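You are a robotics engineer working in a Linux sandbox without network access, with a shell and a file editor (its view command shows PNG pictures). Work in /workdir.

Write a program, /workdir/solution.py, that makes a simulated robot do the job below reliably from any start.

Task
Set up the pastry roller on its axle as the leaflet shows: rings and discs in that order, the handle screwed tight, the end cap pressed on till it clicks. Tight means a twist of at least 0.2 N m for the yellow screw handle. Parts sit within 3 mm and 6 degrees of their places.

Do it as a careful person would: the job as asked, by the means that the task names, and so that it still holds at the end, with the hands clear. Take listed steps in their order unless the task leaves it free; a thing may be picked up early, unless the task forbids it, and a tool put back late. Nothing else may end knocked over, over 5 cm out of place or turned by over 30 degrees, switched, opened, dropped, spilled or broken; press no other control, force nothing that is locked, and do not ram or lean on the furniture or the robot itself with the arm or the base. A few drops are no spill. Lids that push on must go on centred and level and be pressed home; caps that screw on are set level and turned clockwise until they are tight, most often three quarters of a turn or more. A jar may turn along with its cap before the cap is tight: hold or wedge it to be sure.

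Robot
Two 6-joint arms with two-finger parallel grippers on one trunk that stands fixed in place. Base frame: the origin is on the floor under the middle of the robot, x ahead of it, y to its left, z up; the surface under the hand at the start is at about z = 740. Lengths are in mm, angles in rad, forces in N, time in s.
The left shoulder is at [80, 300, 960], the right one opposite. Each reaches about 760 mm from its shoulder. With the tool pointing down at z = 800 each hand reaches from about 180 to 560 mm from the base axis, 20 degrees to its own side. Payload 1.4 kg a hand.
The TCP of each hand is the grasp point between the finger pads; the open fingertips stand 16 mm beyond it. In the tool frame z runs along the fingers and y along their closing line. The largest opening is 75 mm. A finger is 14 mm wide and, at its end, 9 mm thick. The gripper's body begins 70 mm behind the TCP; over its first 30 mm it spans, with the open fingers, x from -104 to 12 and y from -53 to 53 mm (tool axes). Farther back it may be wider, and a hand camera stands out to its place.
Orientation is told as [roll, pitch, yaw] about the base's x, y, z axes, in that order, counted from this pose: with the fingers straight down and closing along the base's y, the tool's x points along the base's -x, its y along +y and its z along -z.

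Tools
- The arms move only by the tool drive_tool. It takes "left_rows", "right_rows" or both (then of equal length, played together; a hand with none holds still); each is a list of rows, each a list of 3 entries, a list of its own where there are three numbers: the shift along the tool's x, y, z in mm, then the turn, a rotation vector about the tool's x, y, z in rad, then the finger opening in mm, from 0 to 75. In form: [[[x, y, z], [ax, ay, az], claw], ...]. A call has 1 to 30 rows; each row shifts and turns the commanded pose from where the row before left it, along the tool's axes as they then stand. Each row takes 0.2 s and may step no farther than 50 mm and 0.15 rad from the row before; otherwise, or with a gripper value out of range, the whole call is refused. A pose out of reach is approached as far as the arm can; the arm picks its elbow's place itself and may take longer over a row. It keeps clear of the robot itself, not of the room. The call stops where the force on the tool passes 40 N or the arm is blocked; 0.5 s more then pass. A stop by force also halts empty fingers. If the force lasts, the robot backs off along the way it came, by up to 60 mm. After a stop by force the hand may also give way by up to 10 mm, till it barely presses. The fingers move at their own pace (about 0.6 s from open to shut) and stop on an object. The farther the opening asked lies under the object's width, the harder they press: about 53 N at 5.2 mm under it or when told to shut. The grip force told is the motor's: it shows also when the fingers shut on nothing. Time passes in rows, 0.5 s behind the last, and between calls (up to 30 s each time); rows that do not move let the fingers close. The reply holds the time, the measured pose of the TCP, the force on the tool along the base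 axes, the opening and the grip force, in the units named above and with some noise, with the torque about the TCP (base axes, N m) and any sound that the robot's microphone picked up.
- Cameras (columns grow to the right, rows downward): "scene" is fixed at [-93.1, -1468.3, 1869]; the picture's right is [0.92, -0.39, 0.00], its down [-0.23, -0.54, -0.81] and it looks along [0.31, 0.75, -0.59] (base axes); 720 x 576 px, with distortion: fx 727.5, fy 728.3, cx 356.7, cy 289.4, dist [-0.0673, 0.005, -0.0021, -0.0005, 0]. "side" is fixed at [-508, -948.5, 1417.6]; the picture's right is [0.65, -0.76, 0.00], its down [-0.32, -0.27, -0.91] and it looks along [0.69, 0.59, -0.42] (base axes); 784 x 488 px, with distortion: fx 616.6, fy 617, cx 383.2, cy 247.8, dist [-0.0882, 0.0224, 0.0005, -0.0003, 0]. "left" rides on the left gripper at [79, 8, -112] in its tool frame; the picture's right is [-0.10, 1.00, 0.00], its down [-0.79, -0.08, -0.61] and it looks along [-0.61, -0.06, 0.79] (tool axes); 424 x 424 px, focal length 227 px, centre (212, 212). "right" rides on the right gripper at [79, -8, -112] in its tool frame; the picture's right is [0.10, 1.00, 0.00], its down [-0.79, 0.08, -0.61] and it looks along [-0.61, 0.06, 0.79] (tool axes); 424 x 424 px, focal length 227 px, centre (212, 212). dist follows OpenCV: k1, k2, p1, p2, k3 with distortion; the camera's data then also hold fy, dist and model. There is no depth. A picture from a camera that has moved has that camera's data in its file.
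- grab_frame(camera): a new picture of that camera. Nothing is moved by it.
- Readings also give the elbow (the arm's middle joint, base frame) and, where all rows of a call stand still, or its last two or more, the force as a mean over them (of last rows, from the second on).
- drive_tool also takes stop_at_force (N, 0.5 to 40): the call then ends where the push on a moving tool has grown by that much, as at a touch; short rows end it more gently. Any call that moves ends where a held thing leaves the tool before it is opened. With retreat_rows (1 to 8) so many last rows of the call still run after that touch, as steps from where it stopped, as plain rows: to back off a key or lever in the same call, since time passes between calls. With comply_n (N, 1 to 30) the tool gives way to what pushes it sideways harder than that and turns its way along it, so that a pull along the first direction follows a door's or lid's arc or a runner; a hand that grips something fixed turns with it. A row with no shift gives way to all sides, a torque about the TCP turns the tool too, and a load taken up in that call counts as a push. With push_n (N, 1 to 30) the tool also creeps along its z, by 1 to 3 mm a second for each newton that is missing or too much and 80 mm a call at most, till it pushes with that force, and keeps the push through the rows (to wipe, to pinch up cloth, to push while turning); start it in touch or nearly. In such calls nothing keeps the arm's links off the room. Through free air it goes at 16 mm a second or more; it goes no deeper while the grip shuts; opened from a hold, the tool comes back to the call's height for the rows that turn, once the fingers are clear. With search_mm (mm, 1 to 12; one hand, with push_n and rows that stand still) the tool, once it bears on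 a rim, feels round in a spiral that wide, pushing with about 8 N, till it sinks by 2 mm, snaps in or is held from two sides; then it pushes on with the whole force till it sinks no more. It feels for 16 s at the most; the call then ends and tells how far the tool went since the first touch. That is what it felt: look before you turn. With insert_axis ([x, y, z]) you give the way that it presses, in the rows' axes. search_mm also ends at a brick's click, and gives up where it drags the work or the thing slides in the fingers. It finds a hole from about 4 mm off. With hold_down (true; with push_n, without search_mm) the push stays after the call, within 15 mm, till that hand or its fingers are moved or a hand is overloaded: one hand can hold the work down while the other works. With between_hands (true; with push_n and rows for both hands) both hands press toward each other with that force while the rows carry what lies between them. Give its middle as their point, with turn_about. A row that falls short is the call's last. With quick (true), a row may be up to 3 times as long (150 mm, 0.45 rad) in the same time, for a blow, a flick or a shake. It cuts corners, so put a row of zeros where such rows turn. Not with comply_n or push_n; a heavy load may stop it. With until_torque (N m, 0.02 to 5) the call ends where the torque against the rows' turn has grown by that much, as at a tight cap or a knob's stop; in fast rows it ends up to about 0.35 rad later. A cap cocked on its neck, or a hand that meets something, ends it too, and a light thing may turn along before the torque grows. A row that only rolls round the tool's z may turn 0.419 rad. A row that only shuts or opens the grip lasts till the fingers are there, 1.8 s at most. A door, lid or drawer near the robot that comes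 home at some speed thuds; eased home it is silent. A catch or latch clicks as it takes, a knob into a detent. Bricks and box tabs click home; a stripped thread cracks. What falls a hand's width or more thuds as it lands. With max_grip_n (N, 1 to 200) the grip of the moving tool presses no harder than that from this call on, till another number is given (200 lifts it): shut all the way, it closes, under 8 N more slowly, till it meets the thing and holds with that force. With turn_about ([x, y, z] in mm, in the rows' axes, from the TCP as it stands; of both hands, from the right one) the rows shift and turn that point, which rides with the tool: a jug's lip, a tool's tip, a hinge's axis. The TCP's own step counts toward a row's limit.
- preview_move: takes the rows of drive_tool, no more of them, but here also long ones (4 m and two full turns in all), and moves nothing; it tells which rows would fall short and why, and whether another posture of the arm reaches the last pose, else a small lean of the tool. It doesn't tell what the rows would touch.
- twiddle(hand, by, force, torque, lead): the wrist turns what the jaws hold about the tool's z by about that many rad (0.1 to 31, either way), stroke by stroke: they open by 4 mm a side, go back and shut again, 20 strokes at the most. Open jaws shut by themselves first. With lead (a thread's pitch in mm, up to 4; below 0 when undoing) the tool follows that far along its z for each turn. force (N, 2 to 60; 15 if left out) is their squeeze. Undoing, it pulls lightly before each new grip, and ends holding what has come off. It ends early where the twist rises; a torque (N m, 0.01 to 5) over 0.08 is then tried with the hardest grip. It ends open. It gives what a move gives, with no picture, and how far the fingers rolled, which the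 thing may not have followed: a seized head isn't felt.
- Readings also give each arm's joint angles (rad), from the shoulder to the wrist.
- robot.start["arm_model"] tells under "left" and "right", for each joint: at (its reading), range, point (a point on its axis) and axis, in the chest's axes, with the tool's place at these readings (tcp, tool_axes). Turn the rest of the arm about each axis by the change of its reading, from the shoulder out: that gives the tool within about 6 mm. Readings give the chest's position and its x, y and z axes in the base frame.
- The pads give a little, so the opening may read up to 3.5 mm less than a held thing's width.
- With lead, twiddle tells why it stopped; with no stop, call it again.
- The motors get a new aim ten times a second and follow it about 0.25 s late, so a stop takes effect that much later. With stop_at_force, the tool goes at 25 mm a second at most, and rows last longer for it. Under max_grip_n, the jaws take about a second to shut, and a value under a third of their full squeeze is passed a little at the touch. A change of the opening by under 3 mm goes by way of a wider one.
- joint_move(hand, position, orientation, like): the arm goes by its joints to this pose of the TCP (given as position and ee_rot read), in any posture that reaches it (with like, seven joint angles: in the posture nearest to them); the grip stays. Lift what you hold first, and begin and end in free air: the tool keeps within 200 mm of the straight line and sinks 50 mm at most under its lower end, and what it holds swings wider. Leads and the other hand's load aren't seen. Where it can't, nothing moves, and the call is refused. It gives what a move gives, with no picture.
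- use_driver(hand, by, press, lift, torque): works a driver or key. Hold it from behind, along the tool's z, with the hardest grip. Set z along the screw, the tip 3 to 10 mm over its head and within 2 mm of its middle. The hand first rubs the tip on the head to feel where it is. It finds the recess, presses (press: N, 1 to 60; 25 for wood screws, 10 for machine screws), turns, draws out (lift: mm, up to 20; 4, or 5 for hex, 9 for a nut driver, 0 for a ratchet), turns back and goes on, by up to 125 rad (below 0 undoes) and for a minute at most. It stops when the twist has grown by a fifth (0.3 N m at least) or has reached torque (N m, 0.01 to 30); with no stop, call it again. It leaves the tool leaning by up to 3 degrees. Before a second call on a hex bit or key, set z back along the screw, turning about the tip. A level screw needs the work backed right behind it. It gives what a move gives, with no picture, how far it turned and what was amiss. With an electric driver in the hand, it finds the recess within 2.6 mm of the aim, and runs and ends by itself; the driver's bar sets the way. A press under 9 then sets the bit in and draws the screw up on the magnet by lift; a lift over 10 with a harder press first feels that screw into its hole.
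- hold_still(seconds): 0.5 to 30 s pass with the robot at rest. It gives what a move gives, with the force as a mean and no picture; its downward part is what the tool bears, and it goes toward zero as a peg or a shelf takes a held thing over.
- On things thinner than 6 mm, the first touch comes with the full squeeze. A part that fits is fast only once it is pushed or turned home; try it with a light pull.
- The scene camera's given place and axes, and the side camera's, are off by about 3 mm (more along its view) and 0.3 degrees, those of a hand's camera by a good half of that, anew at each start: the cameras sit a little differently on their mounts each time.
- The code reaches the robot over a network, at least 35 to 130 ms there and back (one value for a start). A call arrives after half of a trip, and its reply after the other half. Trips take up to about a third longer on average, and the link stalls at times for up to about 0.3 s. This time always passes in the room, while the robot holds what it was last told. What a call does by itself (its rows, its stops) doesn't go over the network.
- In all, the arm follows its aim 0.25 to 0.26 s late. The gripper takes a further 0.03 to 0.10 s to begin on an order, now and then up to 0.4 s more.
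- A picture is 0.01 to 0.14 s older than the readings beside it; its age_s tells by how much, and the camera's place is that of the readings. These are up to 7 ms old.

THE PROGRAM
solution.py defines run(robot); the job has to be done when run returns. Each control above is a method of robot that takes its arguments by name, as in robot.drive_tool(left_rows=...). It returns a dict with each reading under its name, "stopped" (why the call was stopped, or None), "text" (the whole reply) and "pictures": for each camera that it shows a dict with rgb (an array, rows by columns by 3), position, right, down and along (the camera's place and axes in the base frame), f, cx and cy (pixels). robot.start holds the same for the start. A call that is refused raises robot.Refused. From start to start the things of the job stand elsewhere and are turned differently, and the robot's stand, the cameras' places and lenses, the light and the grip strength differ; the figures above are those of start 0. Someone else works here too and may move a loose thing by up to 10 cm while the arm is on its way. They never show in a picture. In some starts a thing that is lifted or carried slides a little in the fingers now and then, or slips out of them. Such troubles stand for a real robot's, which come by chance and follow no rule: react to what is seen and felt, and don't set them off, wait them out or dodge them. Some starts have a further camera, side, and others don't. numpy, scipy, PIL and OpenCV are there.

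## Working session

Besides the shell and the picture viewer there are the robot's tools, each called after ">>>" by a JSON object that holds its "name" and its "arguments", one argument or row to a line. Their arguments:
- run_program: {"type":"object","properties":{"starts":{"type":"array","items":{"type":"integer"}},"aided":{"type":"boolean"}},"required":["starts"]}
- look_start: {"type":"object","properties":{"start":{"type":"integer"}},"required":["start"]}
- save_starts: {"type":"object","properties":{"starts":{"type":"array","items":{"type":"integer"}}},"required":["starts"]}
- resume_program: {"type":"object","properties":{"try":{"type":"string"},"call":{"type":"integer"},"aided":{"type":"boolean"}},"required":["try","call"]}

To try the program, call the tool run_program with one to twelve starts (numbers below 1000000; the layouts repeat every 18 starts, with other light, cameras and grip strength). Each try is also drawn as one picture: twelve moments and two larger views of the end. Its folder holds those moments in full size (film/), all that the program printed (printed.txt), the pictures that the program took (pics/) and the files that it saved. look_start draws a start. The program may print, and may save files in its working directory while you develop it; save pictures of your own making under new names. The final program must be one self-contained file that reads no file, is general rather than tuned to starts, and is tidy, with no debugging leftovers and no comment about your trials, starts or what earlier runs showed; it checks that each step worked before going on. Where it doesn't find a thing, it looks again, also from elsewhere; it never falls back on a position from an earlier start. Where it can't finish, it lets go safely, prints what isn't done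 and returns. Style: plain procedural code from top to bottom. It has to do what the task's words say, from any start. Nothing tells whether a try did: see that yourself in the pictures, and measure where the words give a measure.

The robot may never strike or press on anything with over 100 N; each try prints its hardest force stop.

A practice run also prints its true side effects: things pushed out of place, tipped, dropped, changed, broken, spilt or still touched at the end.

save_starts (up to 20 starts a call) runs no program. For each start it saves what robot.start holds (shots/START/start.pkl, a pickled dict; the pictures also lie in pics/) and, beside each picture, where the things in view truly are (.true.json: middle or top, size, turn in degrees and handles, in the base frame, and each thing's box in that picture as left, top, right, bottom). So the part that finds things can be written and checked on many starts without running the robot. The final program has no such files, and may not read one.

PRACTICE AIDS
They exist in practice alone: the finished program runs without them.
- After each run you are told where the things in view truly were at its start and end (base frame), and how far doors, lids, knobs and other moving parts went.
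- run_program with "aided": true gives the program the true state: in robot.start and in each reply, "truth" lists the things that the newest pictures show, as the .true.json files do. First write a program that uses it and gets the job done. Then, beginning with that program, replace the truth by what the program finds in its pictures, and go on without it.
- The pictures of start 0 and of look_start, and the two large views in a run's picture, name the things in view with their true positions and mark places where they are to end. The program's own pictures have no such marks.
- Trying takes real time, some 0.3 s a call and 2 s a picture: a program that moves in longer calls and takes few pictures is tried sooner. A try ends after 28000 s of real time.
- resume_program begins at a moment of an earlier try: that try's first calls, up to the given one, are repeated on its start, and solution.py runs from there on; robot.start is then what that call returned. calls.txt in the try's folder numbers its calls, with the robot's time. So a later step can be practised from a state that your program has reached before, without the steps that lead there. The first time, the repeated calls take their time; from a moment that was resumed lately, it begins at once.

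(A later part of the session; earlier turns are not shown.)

```bash
cd /workdir; cat src/f_handling.py src/g_screwing.py src/h_job.py
```

```text
# ---------------------------------------------------------------- picking up

PAD = np.array([0.0, 0.0, 3.0])
GRIP_HEIGHT = {"white": 5, "disc": 5, "orange": 9, "green": 9, "blue": 9, "handle": 36, "cap": 8}
GRIP_WIDTH = {"white": 56, "disc": 52, "orange": 48, "green": 48, "blue": 48, "handle": 24, "cap": 28}
TILTS = np.radians([-20, -10, 0, 10, 20, 25, 30, 35, 40, 45, 50])


def swing_to(axis, start=UP):
    """The least rotation that takes the start direction to this axis."""
    cross = np.cross(start, axis)
    return rotation(cross / np.sinc(np.arctan2(norm(cross), start @ axis) / np.pi))


def open_for(kind):
    return min(75, GRIP_WIDTH[kind] + 20)


def grasp_pose(part, yaw, tilt):
    """The tool pose that takes a part across its axis, with the fingertips just clear of the ground."""
    axis = part["R"][:, 2]
    R = swing_to(axis) @ attitude(yaw, tilt)
    tips = (np.array([[x, y, 16] for x in (-6, 7) for y in (-0.5, 0.5)]) * [1, GRIP_WIDTH[part["kind"]] + 6, 1] - PAD)
    tips = part["p"] + tips @ np.swapaxes(R, -1, -2)
    height = np.maximum(GRIP_HEIGHT[part["kind"]], (ground_at(tips) + 1.5 - tips[..., 2]).max(-1) / axis[2])
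    return part["p"] + height[..., None] * axis - R @ PAD, R


def in_tool(part, p, R):
    return {"kind": part["kind"], "p": (part["p"] - p) @ R, "R": R.T @ part["R"]}


def in_base(hand):
    (p, R), held = tool_pose(hand), arms[hand]["held"]
    return {"kind": held["kind"], "p": p + R @ held["p"], "R": R @ held["R"]}


def carry_pose(held, place, yaw):
    """The tool pose, heading along yaw, that has the held part upright at this place."""
    level = attitude(0.0, np.arctan2(-held["R"][0, 2], -held["R"][2, 2]))
    R = about(2, yaw) @ swing_to(UP, level @ held["R"][:, 2]) @ level
    return place - R @ held["p"], R


def next_seat():
    """Where the next part of the roller belongs."""
    return world["axle"]["p"] + (AXLE_SEAT + sum(HEIGHT[part["kind"]] for part in world["stack"])) * UP


def entry_of(kind):
    """Where a part's underside first meets what it goes onto."""
    return next_seat() if kind == "cap" else world["axle"]["p"] + AXLE_TIP * UP


def best_carry(hand, held, places, skip=None):
    """The heading from which the held part is best brought to all these places: (merit, yaw)."""
    turns = np.radians(np.arange(-80, 81, 10))
    yaws, room = outward(hand, places[0]) + turns, 15
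    for place in places:
        q = inverse(hand, *carry_pose(held, place, yaws), arms[hand]["errors"])
        room = np.minimum(room, clearance(hand, q, GRIP_WIDTH[held["kind"]] + 8, None, skip))
    merit = np.where(room > 0, 0.5 * room - 4 * turns ** 2, -99)
    return merit.max(), yaws[np.argmax(merit)]


def grasp_options(hand, part, skip=None):
    """Ways for a hand to take a part, best first: (merit, yaw, tilt)."""
    kind, ahead = part["kind"], outward(hand, part["p"])
    own = swing_to(part["R"][:, 2]).T @ part["R"]
    step = SYMMETRY.get(kind, np.pi / 12)
    first = wrap(np.arctan2(own[1, 0], own[0, 0]) + (kind == "disc") * step / 2 - ahead, step) * (kind in SYMMETRY)
    turns = first + step * np.arange(-7, 8)
    turn, tilt = (grid.ravel() for grid in np.meshgrid(turns[abs(turns) < 1.8], TILTS))
    p, R = grasp_pose(part, ahead + turn, tilt)
    room = np.min([clearance(hand, inverse(hand, p + up * UP, R, arms[hand]["errors"]), open_for(kind), None, skip or part)
                   for up in (0, 20, 45)], 0)
    bite = (HEIGHT[kind] - 3.5 * (kind == "disc") - (p + R @ PAD - part["p"]) @ part["R"][:, 2]
            + 13 * np.cos(tilt) + 7 * np.sin(tilt))
    merit = np.minimum(room, 10) - 3 * turn ** 2 + np.minimum(bite, 9) - 12 * abs(tilt - 0.55)
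    return sorted(zip(merit[room > 1], (ahead + turn)[room > 1], tilt[room > 1]), reverse=True)


def plan_direct(hand, part, skip=None):
    """The best grasp with which this hand can also put the part on the axle: (merit, yaw, tilt) or None."""
    kind, plans = part["kind"], {}
    for merit, yaw, tilt in grasp_options(hand, part, skip):
        if tilt not in plans:
            held = in_tool(part, *grasp_pose(part, yaw, tilt))
            reach = best_carry(hand, held, [entry_of(kind) + 22 * UP, entry_of(kind) - 14 * UP * (kind != "cap")])[0]
            plans[tilt] = (merit + reach, yaw, tilt)
    return max((plan for plan in plans.values() if plan[0] > -50), default=None)


def free_places(kind, skip=None):
    """Empty pegs, or for the handle and the cap empty cells between them."""
    board = world["board"]
    cells = np.array([[x, y, 0] for x in (-1, 1) for y in (-1, 1)]) * PEG_PITCH / 2 + BOARD_TOP * UP
    return [place for place in (pegs() if kind in ORDER else board["p"] + cells @ board["R"].T)
            if all(norm((other["p"] - place)[:2]) > RADIUS[kind] + RADIUS[other["kind"]] + 8
                   for other in world["parts"] if other is not skip)]


def ease_from(kind, place, skip=None):
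    """How well a part could be taken from this place straight to the axle; -99 if not at all."""
    plans = [plan_direct(hand, new_thing(kind, place), skip) for hand in SIDE]
    return max((plan[0] for plan in plans if plan), default=-99)


def plan_relay(part):
    """How to bring a part to a place on the board from where it can go on the axle: (hand, yaw, tilt, place)."""
    onward = [(ease_from(part["kind"], place, part), place) for place in free_places(part["kind"], part)]
    best = (-50, None)
    for hand in SIDE:
        tried = set()
        for merit, yaw, tilt in grasp_options(hand, part):
            if tilt not in tried:
                tried.add(tilt)
                held = in_tool(part, *grasp_pose(part, yaw, tilt))
                for further, place in onward:
                    total = merit + further + best_carry(hand, held, [place, place + 30 * UP], part)[0]
                    total += 8 * bool(arms[hand]["sightings"])
                    if total > best[0]:
                        best = (total, (hand, yaw, tilt, place))
    return best[1]


def plan(part):
    """The hand and grasp for a part and, where it cannot go straight on the axle, a place to set it down first."""
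    direct = [(found[0] + 8 * bool(arms[hand]["sightings"]), hand, *found[1:])
              for hand in SIDE if (found := plan_direct(hand, part))]
    return (*max(direct)[1:], None) if direct else plan_relay(part)


def ready(robot, hand):
    """Get the other arm out of the way, and this one fit for work."""
    other = "left" if hand == "right" else "right"
    if world["at work"] != hand and not park(robot, other):
        raise Unfinished(f"the {other} arm cannot be moved out of the way")
    world["at work"] = hand
    if not arms[hand]["sightings"]:
        calibrate(robot, hand)


def go_to(robot, hand, p, R):
    return travel(robot, hand, inverse(hand, p, R, arms[hand]["errors"]))


def forget(part):
    world["parts"] = [other for other in world["parts"] if other is not part]


def draw_back(robot, hand):
    """Take the empty hand up or back, whichever has more room."""
    arm, (p, R) = arms[hand], tool_pose(hand)
    ways = np.array([45 * UP, 30 * UP - 30 * R[:, 2], -55 * R[:, 2]])
    room = clearance(hand, inverse(hand, p + ways, np.array([R] * 3), arm["errors"]), arm["claw"], slack=0.0)
    if room.max() > -99:
        glide(robot, hand, p + ways[np.argmax(room)], R)


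def let_go(robot, hand):
    arm = arms[hand]
    set_claw(robot, hand, open_for(arm["held"]["kind"]) if arm["held"] else 75)
    arm["held"] = None
    draw_back(robot, hand)


def gripping(hand):
    """Whether the fingers stand as wide as the part that they should hold."""
    arm = arms[hand]
    return bool(arm["held"]) and abs(arm["width"] - GRIP_WIDTH[arm["held"]["kind"]] + 3) < 9


def check_hold(hand, view):
    """Whether the part is still in the fingers; notes how it now sits there."""
    if not gripping(hand):
        return False
    held, view = arms[hand]["held"], from_the_tool(hand, view)
    best = fit_closely(view, held, [0.7, 0.5, 0.7, 0.01, 0.01, 0.05], (), (2, 2))
    kept = best["score"]
    if kept < 0.9:
        for x, z, lean in ((0, 0, 0), (-4, 2, 0), (4, -2, 0), (3, 5, 0), (-3, -5, 0), (0, 0, 0.25), (0, 0, -0.25)):
            for turn in (0, SYMMETRY[held["kind"]] / 2) if held["kind"] in SYMMETRY else (0,):
                guess = nudged({**held, "R": held["R"] @ about(2, turn)}, np.array([x, 0, z, 0, lean, 0]))
                slid = fit_closely(view, guess, [3, 0.7, 3, 0.02, 0.1, 0.1], (), (5, 3, 2, 2))
                if slid["score"] > max(best["score"], kept + 0.06):
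                    best = slid
    say("  hold", held["p"], best["p"] - held["p"], best["R"][:, 2] - held["R"][:, 2], "%.2f %.2f" % (kept, best["score"]), arms[hand]["width"])  #D
    arms[hand]["held"] = best
    return True


def confirm(robot, hand, part):
    """Look at a part from close by and bring the list of parts up to date. True if it lies as it was seen."""
    view = photograph(robot, hand)
    take_bearing(hand, view)
    seen = examine(view, part, fixtures() + [other for other in world["parts"] if other is not part])
    say("  seen", part["kind"], seen["p"], seen["p"] - part["p"], seen["R"][:, 2], "%.2f" % seen["score"], seen["level"], seen["dbg"])  #D
    same = norm(seen["p"] - part["p"]) < 10 and norm(seen["R"][:, 2] - part["R"][:, 2]) < 0.15
    forget(part)
    if seen["score"] > 0.55:
        part.update(seen, score=1.2)
        world["parts"].append(part)
    update_parts(view)
    return same and seen["score"] > 0.55


def pick(robot, hand, part, yaw, tilt):
    """Take a part. False if it is no longer as it was seen, or the fingers did not get it."""
    arm, kind, before = arms[hand], part["kind"], part["R"]
    p, R = grasp_pose(part, yaw, tilt)
    arm["claw"] = open_for(kind)
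    if not (go_to(robot, hand, p + 45 * UP, R) and confirm(robot, hand, part)):
        return False
    if kind in SYMMETRY:
        yaw += wrap(rotation_vector(part["R"] @ before.T)[2], SYMMETRY[kind])
    p, R = grasp_pose(part, yaw, tilt)
    glide(robot, hand, p + (HEIGHT[kind] / 4 + 14) * UP, R)
    glide(robot, hand, p + 2 * UP, R, step=6)
    settle(robot, hand, p, R, across=1.5)
    set_claw(robot, hand, 0)
    arm["held"] = in_tool(part, *tool_pose(hand))
    arm["held"]["p"][1] = -HEIGHT[kind] / 2 * arm["held"]["R"][1, 2]
    forget(part)
    say("  grip", arm["width"], tool_pose(hand)[0] - p)  #D
    if gripping(hand):
        glide(robot, hand, p + 14 * UP, R, step=5, push=0)
        glide(robot, hand, p + 40 * UP, R)
    return check_hold(hand, photograph(robot, hand))


def line_up(robot, hand, place, yaw):
    """Bring the held part to just over a place. Gives the tool pose that has it at that place, or None."""
    arm = arms[hand]
    if not go_to(robot, hand, *carry_pose(arm["held"], place + 22 * UP, yaw)):
        return None
    for gap in (10, 4):
        view = photograph(robot, hand)
        if not check_hold(hand, view):
            return None
        if gap == 10:
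            take_bearing(hand, view)
        p, R = carry_pose(arm["held"], place, yaw)
        glide(robot, hand, p + gap * UP, R, step=6)
    settle(robot, hand, p + 4 * UP, R)
    return (p, R) if gripping(hand) else None


def stir(robot, hand, p, R, radii, push):
    """Feel round in widening circles, bearing down lightly, until the held part sinks in."""
    rest = tool_pose(hand)[0][2]
    for radius in radii:
        places = np.r_[p[:2], rest] + np.vstack([circle(radius, 0, 12), np.zeros((1, 3))])
        trace(robot, hand, places, np.array([R] * len(places)), push=push)
        say("  stir", radius, tool_pose(hand)[0] - p, arms[hand]["force"])  #D
        if tool_pose(hand)[0][2] < rest - 3:
            return True
    return False


def sink(robot, hand, p, R, radii):
    """Lower the held part to this pose over a rim that it may catch on."""
    glide(robot, hand, p, R, step=3, push=0)
    say("  sink", tool_pose(hand)[0] - p, arms[hand]["force"])  #D
    return tool_pose(hand)[0][2] < p[2] + 4 or stir(robot, hand, p, R, radii, 4)


def set_down(robot, hand, place):
    """Put the held part on a peg or on the board. False if it cannot be brought there."""
    arm = arms[hand]
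    kind = arm["held"]["kind"]
    merit, yaw = best_carry(hand, arm["held"], [place, place + 30 * UP])
    pose = line_up(robot, hand, place + 8 * UP, yaw) if merit > -50 else None
    if pose is None:
        return False
    p, R = pose
    fingertips = p[2] + 16 * R[2, 2] - 7 * abs(R[2, 0])
    sink(robot, hand, p - min(7.5, fingertips - TABLE_Z - BOARD_TOP - 1) * UP, R, (2, 4))
    world["parts"].append({**new_thing(kind, place), "score": 0.6, "level": True})
    world["moved"].add(kind)
    let_go(robot, hand)
    return True


def put_aside(robot, hand):
    """Free the hand: set what it holds down on the board, or just open it if the part is gone."""
    arm = arms[hand]
    if gripping(hand):
        for place in sorted(free_places(arm["held"]["kind"]), key=lambda place: norm(place - tool_pose(hand)[0])):
            if not gripping(hand) or set_down(robot, hand, place):
                break
    if arm["held"] and not gripping(hand):
        world["last seen"][arm["held"]["kind"]] = np.r_[tool_pose(hand)[0][:2], TABLE_Z]
        let_go(robot, hand)


# ---------------------------------------------------------------- parts that are missing or out of reach

def is_missing(kind):
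    return sum(part["kind"] == kind for part in world["parts"]) < world["wanted"].count(kind)


def look_over(robot, place):
    """Look at a place on the table with whichever hand can, and list the parts there."""
    for hand in sorted(SIDE, key=lambda hand: hand != world["at work"]):
        if len(viewpoints(hand, place, 240, 430)):
            ready(robot, hand)
            arms[hand]["claw"] = 75
            view = look_at(robot, hand, place, 240, 430)
            if view:
                return update_parts(view)


def hints(robot, kind):
    """Places where the fixed cameras show something like this part that is not yet accounted for."""
    park(robot, world["at work"])
    found = []
    for camera in world["fixed cameras"]:
        view = develop(robot.grab_frame(camera=camera)["pictures"][camera], camera)
        found += spot(view, kind, TABLE_Z + BOARD_TOP, fixtures())[:4]
    return [p for _, p in sorted(found, key=lambda hint: -hint[0])
            if all(norm((part["p"] - p)[:2]) > 30 for part in world["parts"])]


def search(robot, kind):
    """Look for a part: where it was last, where the fixed cameras suggest, then all round the board."""
    def visit(places):
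        for place in places:
            if is_missing(kind):
                say(" SEARCH", kind, place)  #D
                look_over(robot, place)

    visit([world["last seen"].pop(kind)] if kind in world["last seen"] else [])
    visit(hints(robot, kind) if is_missing(kind) else [])
    around = np.vstack([np.zeros(3), circle(200, 0, 6), circle(340, 0, 8)]) + world["board"]["p"]
    visit(around[in_workspace(around)])
    if not any(part["kind"] == kind for part in world["parts"]):
        raise Unfinished(f"the {NAMES[kind]} is not to be found")


def fetch(robot, kind):
    """Get a part of this kind into a hand that can put it on the axle; gives that hand."""
    for _ in range(10):
        if not any(part["kind"] == kind for part in world["parts"]):
            search(robot, kind)
        options = [(plan(part), part) for part in world["parts"] if part["kind"] == kind]
        way, part = min(options, key=lambda option: 2 if option[0] is None else option[0][3] is not None)
        world["last seen"][kind] = part["p"]
        say("PLAN", kind, part["p"], way)  #D
        if way is None:
            drag(robot, part)
            continue
        hand, yaw, tilt, place = way
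        if hand != world["at work"]:
            ready(robot, hand)
        elif pick(robot, hand, part, yaw, tilt):
            if place is None:
                return hand
            set_down(robot, hand, place)
        put_aside(robot, hand)
    raise Unfinished(f"the {NAMES[kind]} cannot be picked up")


def drag(robot, part):
    raise Unfinished("drag")


# ---------------------------------------------------------------- rings and discs

def slide_on(robot, hand):
    """Thread the held ring or disc on the axle and take it down as far as the hand has room."""
    arm, tip = arms[hand], entry_of(arms[hand]["held"]["kind"])
    merit, yaw = best_carry(hand, arm["held"], [tip + 22 * UP, tip - 14 * UP])
    pose = line_up(robot, hand, tip, yaw) if merit > -50 else None
    if pose is None:
        return False
    p, R = pose
    past_shoulder = min(24, tip[2] - next_seat()[2] - 2)
    if not (sink(robot, hand, p - 8 * UP, R, (2, 4, 6))
            and sink(robot, hand, p - past_shoulder * UP, R, (1.5, 2.5, 3.5))):
        glide(robot, hand, p + 22 * UP, R, step=6, push=0)
        return False
    fingertips = p[2] + 16 * R[2, 2] - 7 * abs(R[2, 0])
    deepest = min(min(fingertips, tip[2]) - next_seat()[2] - 2, ((tip - p) @ R[:, 2] + 58) / -R[2, 2])
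    if deepest > 26:
        glide(robot, hand, p - deepest * UP, R, step=8, push=0, stop_at_force=20)
    say("  down", deepest, tool_pose(hand)[0] - p, arm["force"])  #D
    return True


def on_the_axle(view, kind):
    """The best fit of a part of this kind on the axle, anywhere from its seat up to the tip."""
    seat = next_seat()
    fits = []
    for rise in np.arange(0, max(1, entry_of(kind)[2] - seat[2]) + 3, 4):
        part, share = fit_thing(view, new_thing(kind, seat + rise * UP), [1, 1, 2, 0.02, 0.02, 0.1], fixtures(), (3, 2))
        part = fit_closely(view, part, [1, 1, 1, 0.02, 0.02, 0.1], fixtures())
        fits.append({**part, "score": min(part["score"], share + 0.3), "level": False})
        if fits[0]["score"] > 0.75:
            break
    best = max(fits, key=lambda fit: fit["score"])
    say("  on axle", kind, best["p"] - seat, best["R"][:, 2], "%.2f" % best["score"], len(fits))  #D
    return best


def record(part):
    world["stack"].append({**new_thing(part["kind"], next_seat()), "R": swing_to(UP, part["R"][:, 2]) @ part["R"]})
    world["wanted"].remove(part["kind"])


def stack_part(robot, kind):
    """Put the next ring or disc on the axle and see that it has reached its seat."""
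    for _ in range(6):
        hand = fetch(robot, kind)
        if not slide_on(robot, hand):
            put_aside(robot, hand)
            continue
        let_go(robot, hand)
        part = on_the_axle(photograph(robot, hand), kind)
        if part["score"] > 0.5 and part["p"][2] < next_seat()[2] + 3:
            return record(part)
        raise Unfinished("not seated")
    raise Unfinished(f"the {NAMES[kind]} does not go on the axle")


# ---------------------------------------------------------------- handle and cap

def widest_stroke(hand, held):
    """The headings (first, last) of the widest clockwise stroke, in sixths of a turn, that the arm has room for."""
    tip = entry_of("handle")
    yaws, room = outward(hand, tip) + np.radians(np.arange(-100, 101, 5)), 99
    for place in (tip + 22 * UP, next_seat()):
        q = inverse(hand, *carry_pose(held, place, yaws), arms[hand]["errors"])
        room = np.minimum(room, clearance(hand, q, open_for("handle"), slack=0.1))
    for steps in (24, 12, 6):
        starts = [k for k in range(steps, len(yaws)) if room[k - steps:k + 1].min() > 4]
        if starts:
            first = starts[len(starts) // 2]
            return yaws[first], yaws[first - steps]
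    return None


def swing(robot, hand, held, place, first, last, **options):
    """Turn the hand about a part's axis, from one heading to another."""
    yaws = np.linspace(first, last, int(abs(last - first) / 0.09) + 2)[1:]
    return trace(robot, hand, *carry_pose(held, place, yaws), **options)


# ---------------------------------------------------------------- the job

def survey(robot):
    """Find the board and the leaflet in the fixed cameras, then the axle and all parts with a hand's camera."""
    world.clear()
    world.update({"parts": [], "stack": [], "wanted": ORDER + ["handle", "cap"], "moved": set(), "last seen": {},
                  "at work": None, "bare": np.zeros(TABLE_GRID.shape[:2], bool),
                  "fixed cameras": [name for name in robot.start["pictures"] if name not in SIDE]})
    for hand in SIDE:
        meet_arm(robot.start, hand)
    view = develop(robot.start["pictures"]["scene"], "scene")
    world["board"] = find_board(view)[1]
    world["leaflet"] = find_leaflet(view)[1]
    mark_bare(view)
    ready(robot, "right")
    for kind in HEIGHT:
        if is_missing(kind):
            search(robot, kind)
    for p in world["parts"]: say(p["kind"], p["p"], "%.2f" % p["score"], p["level"])  #D
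```

```bash
cd /workdir; cat src/d_survey.py src/e_looking.py; cat devtail.py x1.py build.py
```

```text
# ---------------------------------------------------------------- finding things

def in_workspace(p):
    reach = np.minimum(*(norm(p[..., :2] - [60, 300 * side]) for side in SIDE.values()))
    inside = (p[..., 0] > 120) & (reach < 800)
    return inside & (before_leaflet(p) > 0) if "leaflet" in world else inside


def before_leaflet(p):
    """How far a point lies in front of the plane in which the leaflet leans."""
    foot, toward = world["leaflet"]
    return 0.87 * ((foot - p) @ toward + 0.57 * (p[..., 2] - TABLE_Z))


def open_mask(view, colour, known):
    """A colour's mask without the pixels that the fingers or known things account for."""
    hidden = np.zeros(view["image"].shape[:2], np.uint8)
    for points in view["in_front"] + [points for thing in known for _, points in pieces(thing)]:
        if ((points - view["p"]) @ view["R"][:, 2]).min() > 5:
            paint(hidden, view, points, 1)
    return view["masks"][colour] * (1 - cv2.dilate(hidden, np.ones((3, 3), np.uint8)))


def spot(view, kind, z, known=(), R=np.eye(3)):
    """Places at height z where a patch has this kind's colour, size and shape: (score, place), best first."""
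    colour = SHAPES[kind][0][0]
    body = np.vstack([points for c, points in SHAPES[kind] if c == colour])
    body = body[::max(1, len(body) // 40)] @ R.T
    middle = (body.min(0) + body.max(0)) / 2
    mask, ground = open_mask(view, colour, known), np.maximum(view["masks"]["table"], view["masks"]["wood"])
    pixels = np.argwhere(mask > 0)[:, ::-1].astype(float)
    if not len(pixels):
        return []
    cells = np.round((back_project(view, pixels, z + middle[2]) - middle) / 3) @ [1, 1j, 0]
    places = np.unique(cells)
    places = np.c_[3 * places.real, 3 * places.imag, np.full(len(places), z)]
    places = places[in_workspace(places)]
    if len(places):
        places = places[sample(ground, project(view, places[:, None] + middle + circle(42, 0, 10))).mean(1) > 0.15]
    if not len(places):
        return []
    corners = project(view, places[:, None] + body)
    rim = np.take_along_axis(corners, np.argmax(corners @ circle(1, 0, 16)[:, :2].T, 1)[..., None], 1)
    centre = (rim.min(1, keepdims=True) + rim.max(1, keepdims=True)) / 2
    spokes = rim - centre
    inner = np.concatenate([centre + share * spokes for share in (0.6, 0.8)], 1)
    outer = centre + spokes * (1.2 + 1.5 / (norm(spokes)[..., None] + 0.1))
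    score = sample(mask, inner).mean(1) * (1 - sample(mask, outer).mean(1)) * (norm(spokes).mean(1) > 3)
    if kind == "axle":
        score *= sample(view["masks"]["grey"], project(view, places[:, None] + circle(30, 10, 12))).mean(1)
    else:
        score *= np.minimum(1, sample(ground, outer).mean(1) / 0.5)
    found = []
    while score.max() > 0.3 and len(found) < 8:
        best = np.argmax(score)
        found.append((score[best], places[best]))
        score[norm(places - places[best]) < 36] = 0
    return found


def find_board(view):
    """The peg board as the best square of wood and parts on the table: (score, thing)."""
    grid = np.stack(np.meshgrid(np.arange(0, 900, 4.0), np.arange(-800, 800, 4.0), TABLE_Z + BOARD_TOP), -1)[:, :, 0]
    pixels, masks = project(view, grid), view["masks"]
    plan = sample(masks["wood"] + 0.7 * (masks["yellow"] - masks["table"]), pixels)
    offsets = np.stack(np.meshgrid(*[np.arange(-200, 201, 4.0)] * 2, 0), -1)[:, :, 0]
    best = (0, None)
    for yaw in np.arange(0, np.pi / 2, 0.04):
        edge = abs(offsets @ about(2, yaw)).max(-1)
        inner, outer = edge < BOARD_HALF, (edge >= BOARD_HALF) & (edge < BOARD_HALF + 20)
        score = cv2.filter2D(plan, -1, np.float32(inner / inner.sum() - 0.6 * outer / outer.sum()))
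        score *= in_workspace(grid)
        k = np.unravel_index(np.argmax(score), score.shape)
        if score[k] > best[0]:
            best = (score[k], new_thing("board", grid[k] - BOARD_TOP * UP, yaw))
    return best


def find_leaflet(view):
    """The leaning leaflet behind the board: (score, (a point of its foot, the heading toward it))."""
    yaw, distance = np.meshgrid(np.arange(-1.6, 1.61, 0.035), np.arange(170, 460, 5.0))
    along, across = heading(yaw)[..., None, :], heading(yaw + np.pi / 2)[..., None, :]
    foot = world["board"]["p"] + distance[..., None, None] * along + np.linspace(-130, 130, 27)[:, None] * across
    slope = 0.57 * along + UP
    grey = view["image"].mean(-1)
    inked = np.float32(cv2.morphologyEx(grey, cv2.MORPH_BLACKHAT, np.ones((9, 9), np.uint8)) > 35)
    face = np.concatenate([project(view, foot + height * slope) for height in range(30, 200, 20)], -2)
    score = (sample(view["masks"]["table"], project(view, foot - 12 * along)).mean(-1)
             * sample(view["masks"]["grey"], project(view, foot + 10 * slope)).mean(-1)
             * sample(view["masks"]["grey"], face).mean(-1) * np.minimum(1, 8 * sample(inked, face).mean(-1)))
    k = np.unravel_index(np.argmax(score), score.shape)
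    return score[k], (world["board"]["p"] + distance[k] * heading(yaw[k]), heading(yaw[k]))


def pegs():
    board = world["board"]
    grid = np.array([[i * PEG_PITCH, j * PEG_PITCH, PEG_SEAT] for i in (-1, 0, 1) for j in (-1, 0, 1)])
    return board["p"] + grid @ board["R"].T


def beyond_board(p):
    """How far a place lies outside the board's edge; below zero on it."""
    return abs((p - world["board"]["p"]) @ world["board"]["R"])[..., :2].max(-1) - BOARD_HALF


def from_stand(p):
    """A place in the axes of the stand's square plate, which lies in line with the leaflet."""
    toward = world["leaflet"][1]
    return (p - world["axle"]["p"]) @ np.array([toward, np.cross(UP, toward), UP]).T


def ground_at(p):
    return TABLE_Z + BOARD_TOP * (beyond_board(p) < 0)


TABLE_GRID = np.stack(np.meshgrid(np.arange(-200, 1000, 8.0), np.arange(-900, 900, 8.0), TABLE_Z), -1)[:, :, 0]


def mark_bare(view):
    """Note where a view shows the bare table. All else, but for the job's own things, counts as clutter."""
    world["bare"] |= sample(open_mask(view, "table", []), project(view, TABLE_GRID)) > 0.9
    world["bare"] |= beyond_board(TABLE_GRID) < 20
    for part in world["parts"]:
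        world["bare"] |= norm((TABLE_GRID - part["p"])[..., :2]) < RADIUS[part["kind"]] + 20
    if "axle" in world:
        world["bare"] |= abs(from_stand(TABLE_GRID)).max(-1) < STAND[0] + 20
    bare = cv2.morphologyEx(np.uint8(world["bare"]), cv2.MORPH_CLOSE, np.ones((3, 3), np.uint8))
    core = cv2.findNonZero(cv2.erode(bare, np.ones((5, 5), np.uint8)))
    clutter = cv2.fillConvexPoly(np.zeros_like(bare), cv2.convexHull(core), 1) > bare
    world["from clutter"] = 8 * cv2.distanceTransform(np.uint8(~clutter), cv2.DIST_L2, 3)


def on_map(chart, p):
    """What a chart of the table holds at these places."""
    cells = np.int32(np.round((p - TABLE_GRID[0, 0])[..., 1::-1] / 8))
    row, column = np.moveaxis(np.clip(cells, 0, np.array(chart.shape) - 1), -1, 0)
    return chart[row, column]


def fixtures():
    return ([world["axle"]] if "axle" in world else []) + world["stack"]


def rests_level(kind, p):
    """Whether a part at this place has a peg's seat, the board or the table under it."""
    from_peg = norm((pegs() - p)[:, :2]).min()
    if p[2] == TABLE_Z + PEG_SEAT:
        return kind in ORDER and from_peg < 9
    return p[2] == ground_at(p) and (from_peg - 12 if p[2] > TABLE_Z else beyond_board(p)) > RADIUS[kind] - 5


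def examine(view, guess, others):
    """Fit a part to a view: level on what lies under it or, where that fits clearly worse, leaning."""
    kind, half = guess["kind"], HEIGHT[guess["kind"]] / 2
    rough, coloured = fit_thing(view, guess, [8, 8, 5, 0.15, 0.15, 0.12], others)
    free = fit_closely(view, rough, [4, 4, 4, 0.1, 0.1, 0.1], others, (4, 3, 2, 2))
    fits = [{**free, "score": free["score"] - 0.12, "level": False}]
    for z in (TABLE_Z, TABLE_Z + BOARD_TOP, TABLE_Z + PEG_SEAT):
        p = back_project(view, project(view, free["p"] + half * free["R"][:, 2])[None], z + half)[0]
        p[2] = z
        if rests_level(kind, p):
            level = new_thing(kind, p, np.arctan2(free["R"][1, 0], free["R"][0, 0]))
            fits.append({**fit_closely(view, level, [4, 4, 0, 0, 0, 0.1], others, (4, 3, 2, 2)), "level": True})
    best = max(fits, key=lambda fit: fit["score"])
    best["dbg"] = np.array([coloured] + [f["score"] for f in fits])  #D
    return {**best, "score": min(best["score"], coloured + 0.25)}


def candidates(view, kinds):
    """Rough places where a view shows something like a part of these kinds, best first."""
    found = [{**new_thing(kind, p), "score": score}
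             for kind in kinds for score, p in spot(view, kind, TABLE_Z + BOARD_TOP, fixtures())]
    return sorted(found, key=lambda thing: -thing["score"])


def in_plain_sight(view, thing):
    """Whether a view shows nearly all of a thing's outline, large enough to judge it."""
    points = thing["p"] + drum(RADIUS[thing["kind"]], 0, HEIGHT[thing["kind"]], 8) @ thing["R"].T
    if norm(thing["p"] - view["p"]) > 2.2 * view["f"][0] or not in_picture(view, project(view, points)).all():
        return False
    hidden = np.zeros(view["image"].shape[:2], np.uint8)
    for front in view["in_front"]:
        paint(hidden, view, front, 255)
    return sample(hidden, project(view, points)).mean() < 20


def update_parts(view):
    """Bring the list of loose parts in line with a hand camera's view."""
    seen = []
    for guess in candidates(view, set(world["wanted"])):
        sight = view["p"] - guess["p"]
        steepness = sight[2] / norm(sight)
        if in_plain_sight(view, guess) and steepness > 0.3 and all(norm(p["p"] - guess["p"]) > 20 for p in seen):
            part = examine(view, guess, fixtures())
            if part["score"] > 0.72:
                seen.append({**part, "score": part["score"] - norm(sight) / 2000 - 0.25 * (1 - steepness)})
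    for part in world["parts"]:
        part["score"] -= 0.2 * in_plain_sight(view, part)
    kept = []
    for part in sorted(seen + world["parts"], key=lambda part: -part["score"]):
        room = sum(other["kind"] == part["kind"] for other in kept) < world["wanted"].count(part["kind"])
        if room and part["score"] > 0.25 and all(norm((other["p"] - part["p"])[:2]) > 25 for other in kept):
            kept.append(part)
    world["parts"] = kept
    mark_bare(view)

# ---------------------------------------------------------------- looking with the hands

def place_camera(hand, view):
    """Put a hand's view where the arm model has it, with the hand and its load in the foreground."""
    arm = arms[hand]
    view["p"], view["R"] = camera_pose(hand, view["q"], view["play"], arm["errors"])
    p, R, _ = forward(hand, link_angles(view["q"], view["play"], arm["errors"]), arm["errors"])
    near = finger_pair(FINGER, arm["width"]) + [PALM]
    if arm["held"]:
        held = arm["held"]
        near.append(held["p"] + drum(RADIUS[held["kind"]] + 1, -1, HEIGHT[held["kind"]] + 1) @ held["R"].T)
    view["in_front"] = [p + points @ R.T for points in near]
    return view


def photograph(robot, hand):
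    view = develop(robot.grab_frame(camera=hand)["pictures"][hand], hand)
    place, axes = arms[hand]["told"]
    R = view["R"] @ axes.T
    view.update(q=inverse(hand, view["p"] - R @ place, R, AS_READ), play=arms[hand]["play"])
    return place_camera(hand, view)


def from_the_tool(hand, view):
    """The same view in the tool's own frame."""
    return {**view, "p": arms[hand]["camera"][0], "R": arms[hand]["camera"][1], "in_front": []}


def find_fingertips(hand, views):
    """Correct the camera's place on the hand by where it sees the open fingertips."""
    tips = [new_thing("fingertips", [0, 0, 0])]
    fits = [align(from_the_tool(hand, view), tips, [0.0], [2, 2, 2, 0, 0, 0], (), (8, 5, 3, 2)) for view in views]
    best = max(fits, key=lambda fit: fit[2][0])[0]
    arms[hand]["camera"] = best["p"], best["R"]


def turn_onto_board(view):
    """Turn a roughly placed camera until the board lies where the picture shows it."""
    board, steps = world["board"], np.linspace(-1, 1, 9)
    square = np.array([[x, y, 0] for x in steps for y in steps])
    rim = square[abs(square).max(1) == 1]
    inner, outer = 108 * square + BOARD_TOP * UP, np.vstack([140 * rim, 160 * rim])
    wood = cv2.blur(view["masks"]["wood"] + view["masks"]["yellow"] - view["masks"]["table"], (5, 5))
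    nods, rolls = np.arange(-0.22, 0.23, 0.02), np.arange(-0.15, 0.16, 0.05)
    turns = np.array([rotation(view["R"] @ [a, b, c]) for a in nods for b in nods for c in rolls])
    inner, outer = (sample(wood, project(view, (board["p"] + points @ board["R"].T - view["p"]) @ turns + view["p"]))
                    for points in (inner, outer))
    return {**view, "R": turns[np.argmax(inner.mean(1) - 0.7 * outer.mean(1))] @ view["R"]}


def refit_arm(hand):
    """Fit the arm's errors, and the axle's place, to all camera poses that its pictures have shown."""
    arm = arms[hand]
    q, play, p, R, axle, weights = map(np.array, zip(*arm["sightings"]))
    anchor = world["axle"]["p"][:2] if "axle" in world else np.zeros(2)

    def misfit(x):
        model_p, model_R = camera_pose(hand, q, play, x[2:] * ERROR_SPREAD)
        miss = np.c_[model_p - p, rotation_vector(model_R @ np.swapaxes(R, 1, 2)), anchor + 10 * x[:2] - axle]
        return np.r_[turned(weights, miss).ravel(), x]

    x = least_squares(misfit, np.r_[0, 0, arm["errors"] / ERROR_SPREAD], loss="soft_l1", f_scale=2, max_nfev=12).x
    say("  refit", len(q), misfit(x)[8 * len(q) - 8:8 * len(q)], "rms %.2f" % misfit(x)[:-26].std())  #D
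    arm["errors"] = x[2:] * ERROR_SPREAD
    if "axle" in world:
        world["axle"] = {**world["axle"], "p": np.r_[anchor + 10 * x[:2], TABLE_Z]}


def take_bearing(hand, view):
    """Measure the camera's pose on the board, the pegs' parts and the axle, and learn the arm's errors from it."""
    count = len(arms[hand]["sightings"])
    if count < 3:
        guess = align(turn_onto_board(view), [world["board"]], [0.0], [20] * 3 + [0.08] * 3, (), (16, 12, 8, 6, 4))[0]
        spread, reaches = [15] * 3 + [0.05] * 3, (4, 3, 2, 2)
    else:
        guess, spread, reaches = view, [5] * 3 + [0.02] * 3, (8, 5, 3, 2, 2) if count < 7 else (4, 3, 2)
    things, spreads, others = [world["board"]], [0.0], list(world["stack"])
    if "axle" in world:
        things.append(world["axle"])
        spreads.append([6, 6, 0, 0, 0, 0])
    for part in world["parts"]:
        peg = pegs()[np.argmin(norm(pegs() - part["p"]))]
        if part["level"] and norm(peg - part["p"]) < 4 and part["kind"] == "disc" and "disc" not in world["moved"]:
            things.append({**part, "p": peg})
            spreads.append([0.2, 0.2, 0, 0, 0, 0.03])
        else:
            others.append(part)
    seen, fitted, shares, covariance = align(guess, things, spreads, spread, others, reaches)
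    say("  bearing", hand, seen["p"] - view["p"], rotation_vector(seen["R"] @ view["R"].T) * 57.3, shares)  #D
    if shares[0] < 0.25 and (count < 3 or shares.max() < 0.6):
        return False
    chosen = np.r_[0:6, 12, 13] if "axle" in world else np.r_[0:8]
    noise = covariance[np.ix_(chosen, chosen)] * 2 + np.diag([0.35] * 3 + [0.0015] * 3 + [0.2] * 2) ** 2
    weights = np.linalg.inv(np.linalg.cholesky(noise))
    axle = fitted[1]["p"][:2] if "axle" in world else np.zeros(2)
    weights[6:] *= "axle" in world and shares[1] > 0.3
    arms[hand]["sightings"].append((view["q"], view["play"], seen["p"], seen["R"], axle, weights))
    refit_arm(hand)
    place_camera(hand, view)
    return True


def find_axle(views):
    """The axle as the yellow collar and rod that fit best in several views at once."""
    best = (0.3, None)
    for view in views:
        for _, p in spot(view, "axle", TABLE_Z)[:3]:
            axle, shares = new_thing("axle", p), []
            for other, spread in zip([view] + views, [8] + [2] * len(views)):
                _, (axle,), (share,), _ = align(other, [axle], [[spread, spread, 0, 0, 0, 0]])
                shares.append(share)
            score = np.mean(sorted(shares[1:])[-3:])
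            say("  axle?", axle["p"], np.array(shares))  #D
            if score > best[0]:
                best = (score, axle)
    return best[1]


def outward(hand, p):
    """The heading from an arm's shoulder to a place."""
    return np.arctan2(p[1] - 300 * SIDE[hand], p[0] - 60)


def viewpoints(hand, target, near, far, count=900):
    """Free postures from which the hand's camera has the target in the upper half of its picture."""
    arm, draw = arms[hand], np.random.default_rng(len(arms[hand]["sightings"])).uniform
    R = attitude(outward(hand, target) + draw(-1, 1, count), draw(-0.15, 0.75, count))
    rays = np.c_[draw(-0.3, 0.3, count), draw(-0.5, -0.15, count), np.ones(count)]
    rays *= (draw(near, far, count) / norm(rays))[:, None]
    q = inverse(hand, target - turned(R, arm["camera"][0] + rays @ arm["camera"][1].T), R, arm["errors"])
    return q[clearance(hand, q, 75, floor=TABLE_Z + 40) > usual_margin(hand) + 4]


def look_at(robot, hand, target, near, far, unlike=()):
    """Take a picture of a place from a posture that is near at hand, or else unlike the given ones."""
    options = viewpoints(hand, target, near, far)
    merit = -norm(options - arms[hand]["q"])
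    if len(unlike):
        merit = 0.2 * merit + norm((options[:, None] - np.array(unlike)) * [2, 1.5, 1.5, 1, 1, 0.7]).min(1)
    for goal in options[np.argsort(-merit)[:4]]:
        if travel(robot, hand, goal):
            view = photograph(robot, hand)
            if len(arms[hand]["sightings"]) == 0:
                find_fingertips(hand, [view])
            take_bearing(hand, view)
            return view
    return None


def calibrate(robot, hand):
    """Learn where the hand truly is from pictures of the board and the axle, and find the parts on the way."""
    arm, views = arms[hand], []

    def look(target, near, far):
        view = look_at(robot, hand, target, near, far, [view["q"] for view in views])
        views.extend([view] if view else [])

    for attempt in range(24):
        if len(arm["sightings"]) >= 4:
            for view in views:
                place_camera(hand, view)
            axle = world.get("axle") or find_axle(views)
            if axle:
                world["axle"] = axle
                break
        aside = 170 * heading(np.float64(2.4 * attempt)) * (len(arm["sightings"]) >= 4)
        look(world["board"]["p"] + aside, 330, 560)
    else:
        raise Unfinished(f"the {hand} hand's camera does not find the board and the axle")
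    find_fingertips(hand, views)
    refit_arm(hand)
    for view in views:
        update_parts(place_camera(hand, view))
    for _ in range(4):
        look(world["board"]["p"], 190, 300)
        look((world["axle"]["p"] + 0.4 * world["board"]["p"]) / 1.4 + 30 * UP, 240, 380)
        for view in views[-2:]:
            update_parts(place_camera(hand, view))



import pickle as _pk, time as _time, traceback as _tb
_LOG=[];_STD=['clock','chest position','chest axes','truth']+[h+'_'+k for h in SIDE for k in ('position','ee_rot','wrist_force','ft_torque','width','gripper_force','joint angles','elbow')]
class _Logged:
    def __init__(s,r): s.r=r;s.Refused=r.Refused;s.start=r.start;s.n=0
    def __getattr__(s,name):
        def call(**kw):
            r=getattr(s.r,name)(**kw);s.n+=1
            if name=='grab_frame':
                c=kw['camera'];say(' [%d] picture'%s.n,c)
                _LOG.append(dict(n=s.n,cam=c,picture=dict(r['pictures'][c]),truth=r.get('truth'),state=_pk.dumps((arms,world))))
            else:
                x=[l for l in r['text'].split('\n') if l and l.split(':')[0] not in _STD and 'joints allow' not in l]
                if x or r['stopped']: say(' [%d] NOTE'%s.n,x or r['stopped'])
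            s.last=r
            return r
        return call
def _wrap(body):
    def run(robot):
        SAY[0]=open('say.txt','w');t=_time.time();r=_Logged(robot)
        try: body(r)
        except Exception: say(_tb.format_exc());print(_tb.format_exc()[-400:])
        finally:
            _pk.dump(dict(log=_LOG,truth=robot.start.get('truth'),state=(arms,world)),open('log.pkl','wb'));say('calls',r.n,'real',_time.time()-t,'cpu',_time.process_time())
    return run
def _save(name,robot): _pk.dump((arms,world),open('%s.pkl'%name,'wb'));say('SAVED',name,'at call',robot.n)
def _load(name):
    a,w=_pk.load(open('/workdir/runs/%s.pkl'%name,'rb'));arms.clear();arms.update(a);world.clear();world.update(w)
if 'run' in globals(): run=_wrap(run)
@_wrap
def run(robot):
    survey(robot);_save('a_%d'%0,robot)
    for kind in ORDER:
        stack_part(robot,kind)
    _save('a_9',robot)
    hand=fetch(robot,'handle');_save('a_h',robot)
import glob,sys,re
src=''.join(open(f).read() for f in sorted(glob.glob('/workdir/src/*.py')))
final='final' in sys.argv
if final: src=''.join(l for l in src.splitlines(True) if not l.rstrip().endswith('#D'))
open('/workdir/core.py','w').write(src)
if final: open('/workdir/solution.py','w').write(src.rstrip()+'\n')
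else:
    tail=open('/workdir/devtail.py').read()
    if len(sys.argv)>1: tail+=open(sys.argv[1]).read()
    open('/workdir/solution.py','w').write(src+tail)
```

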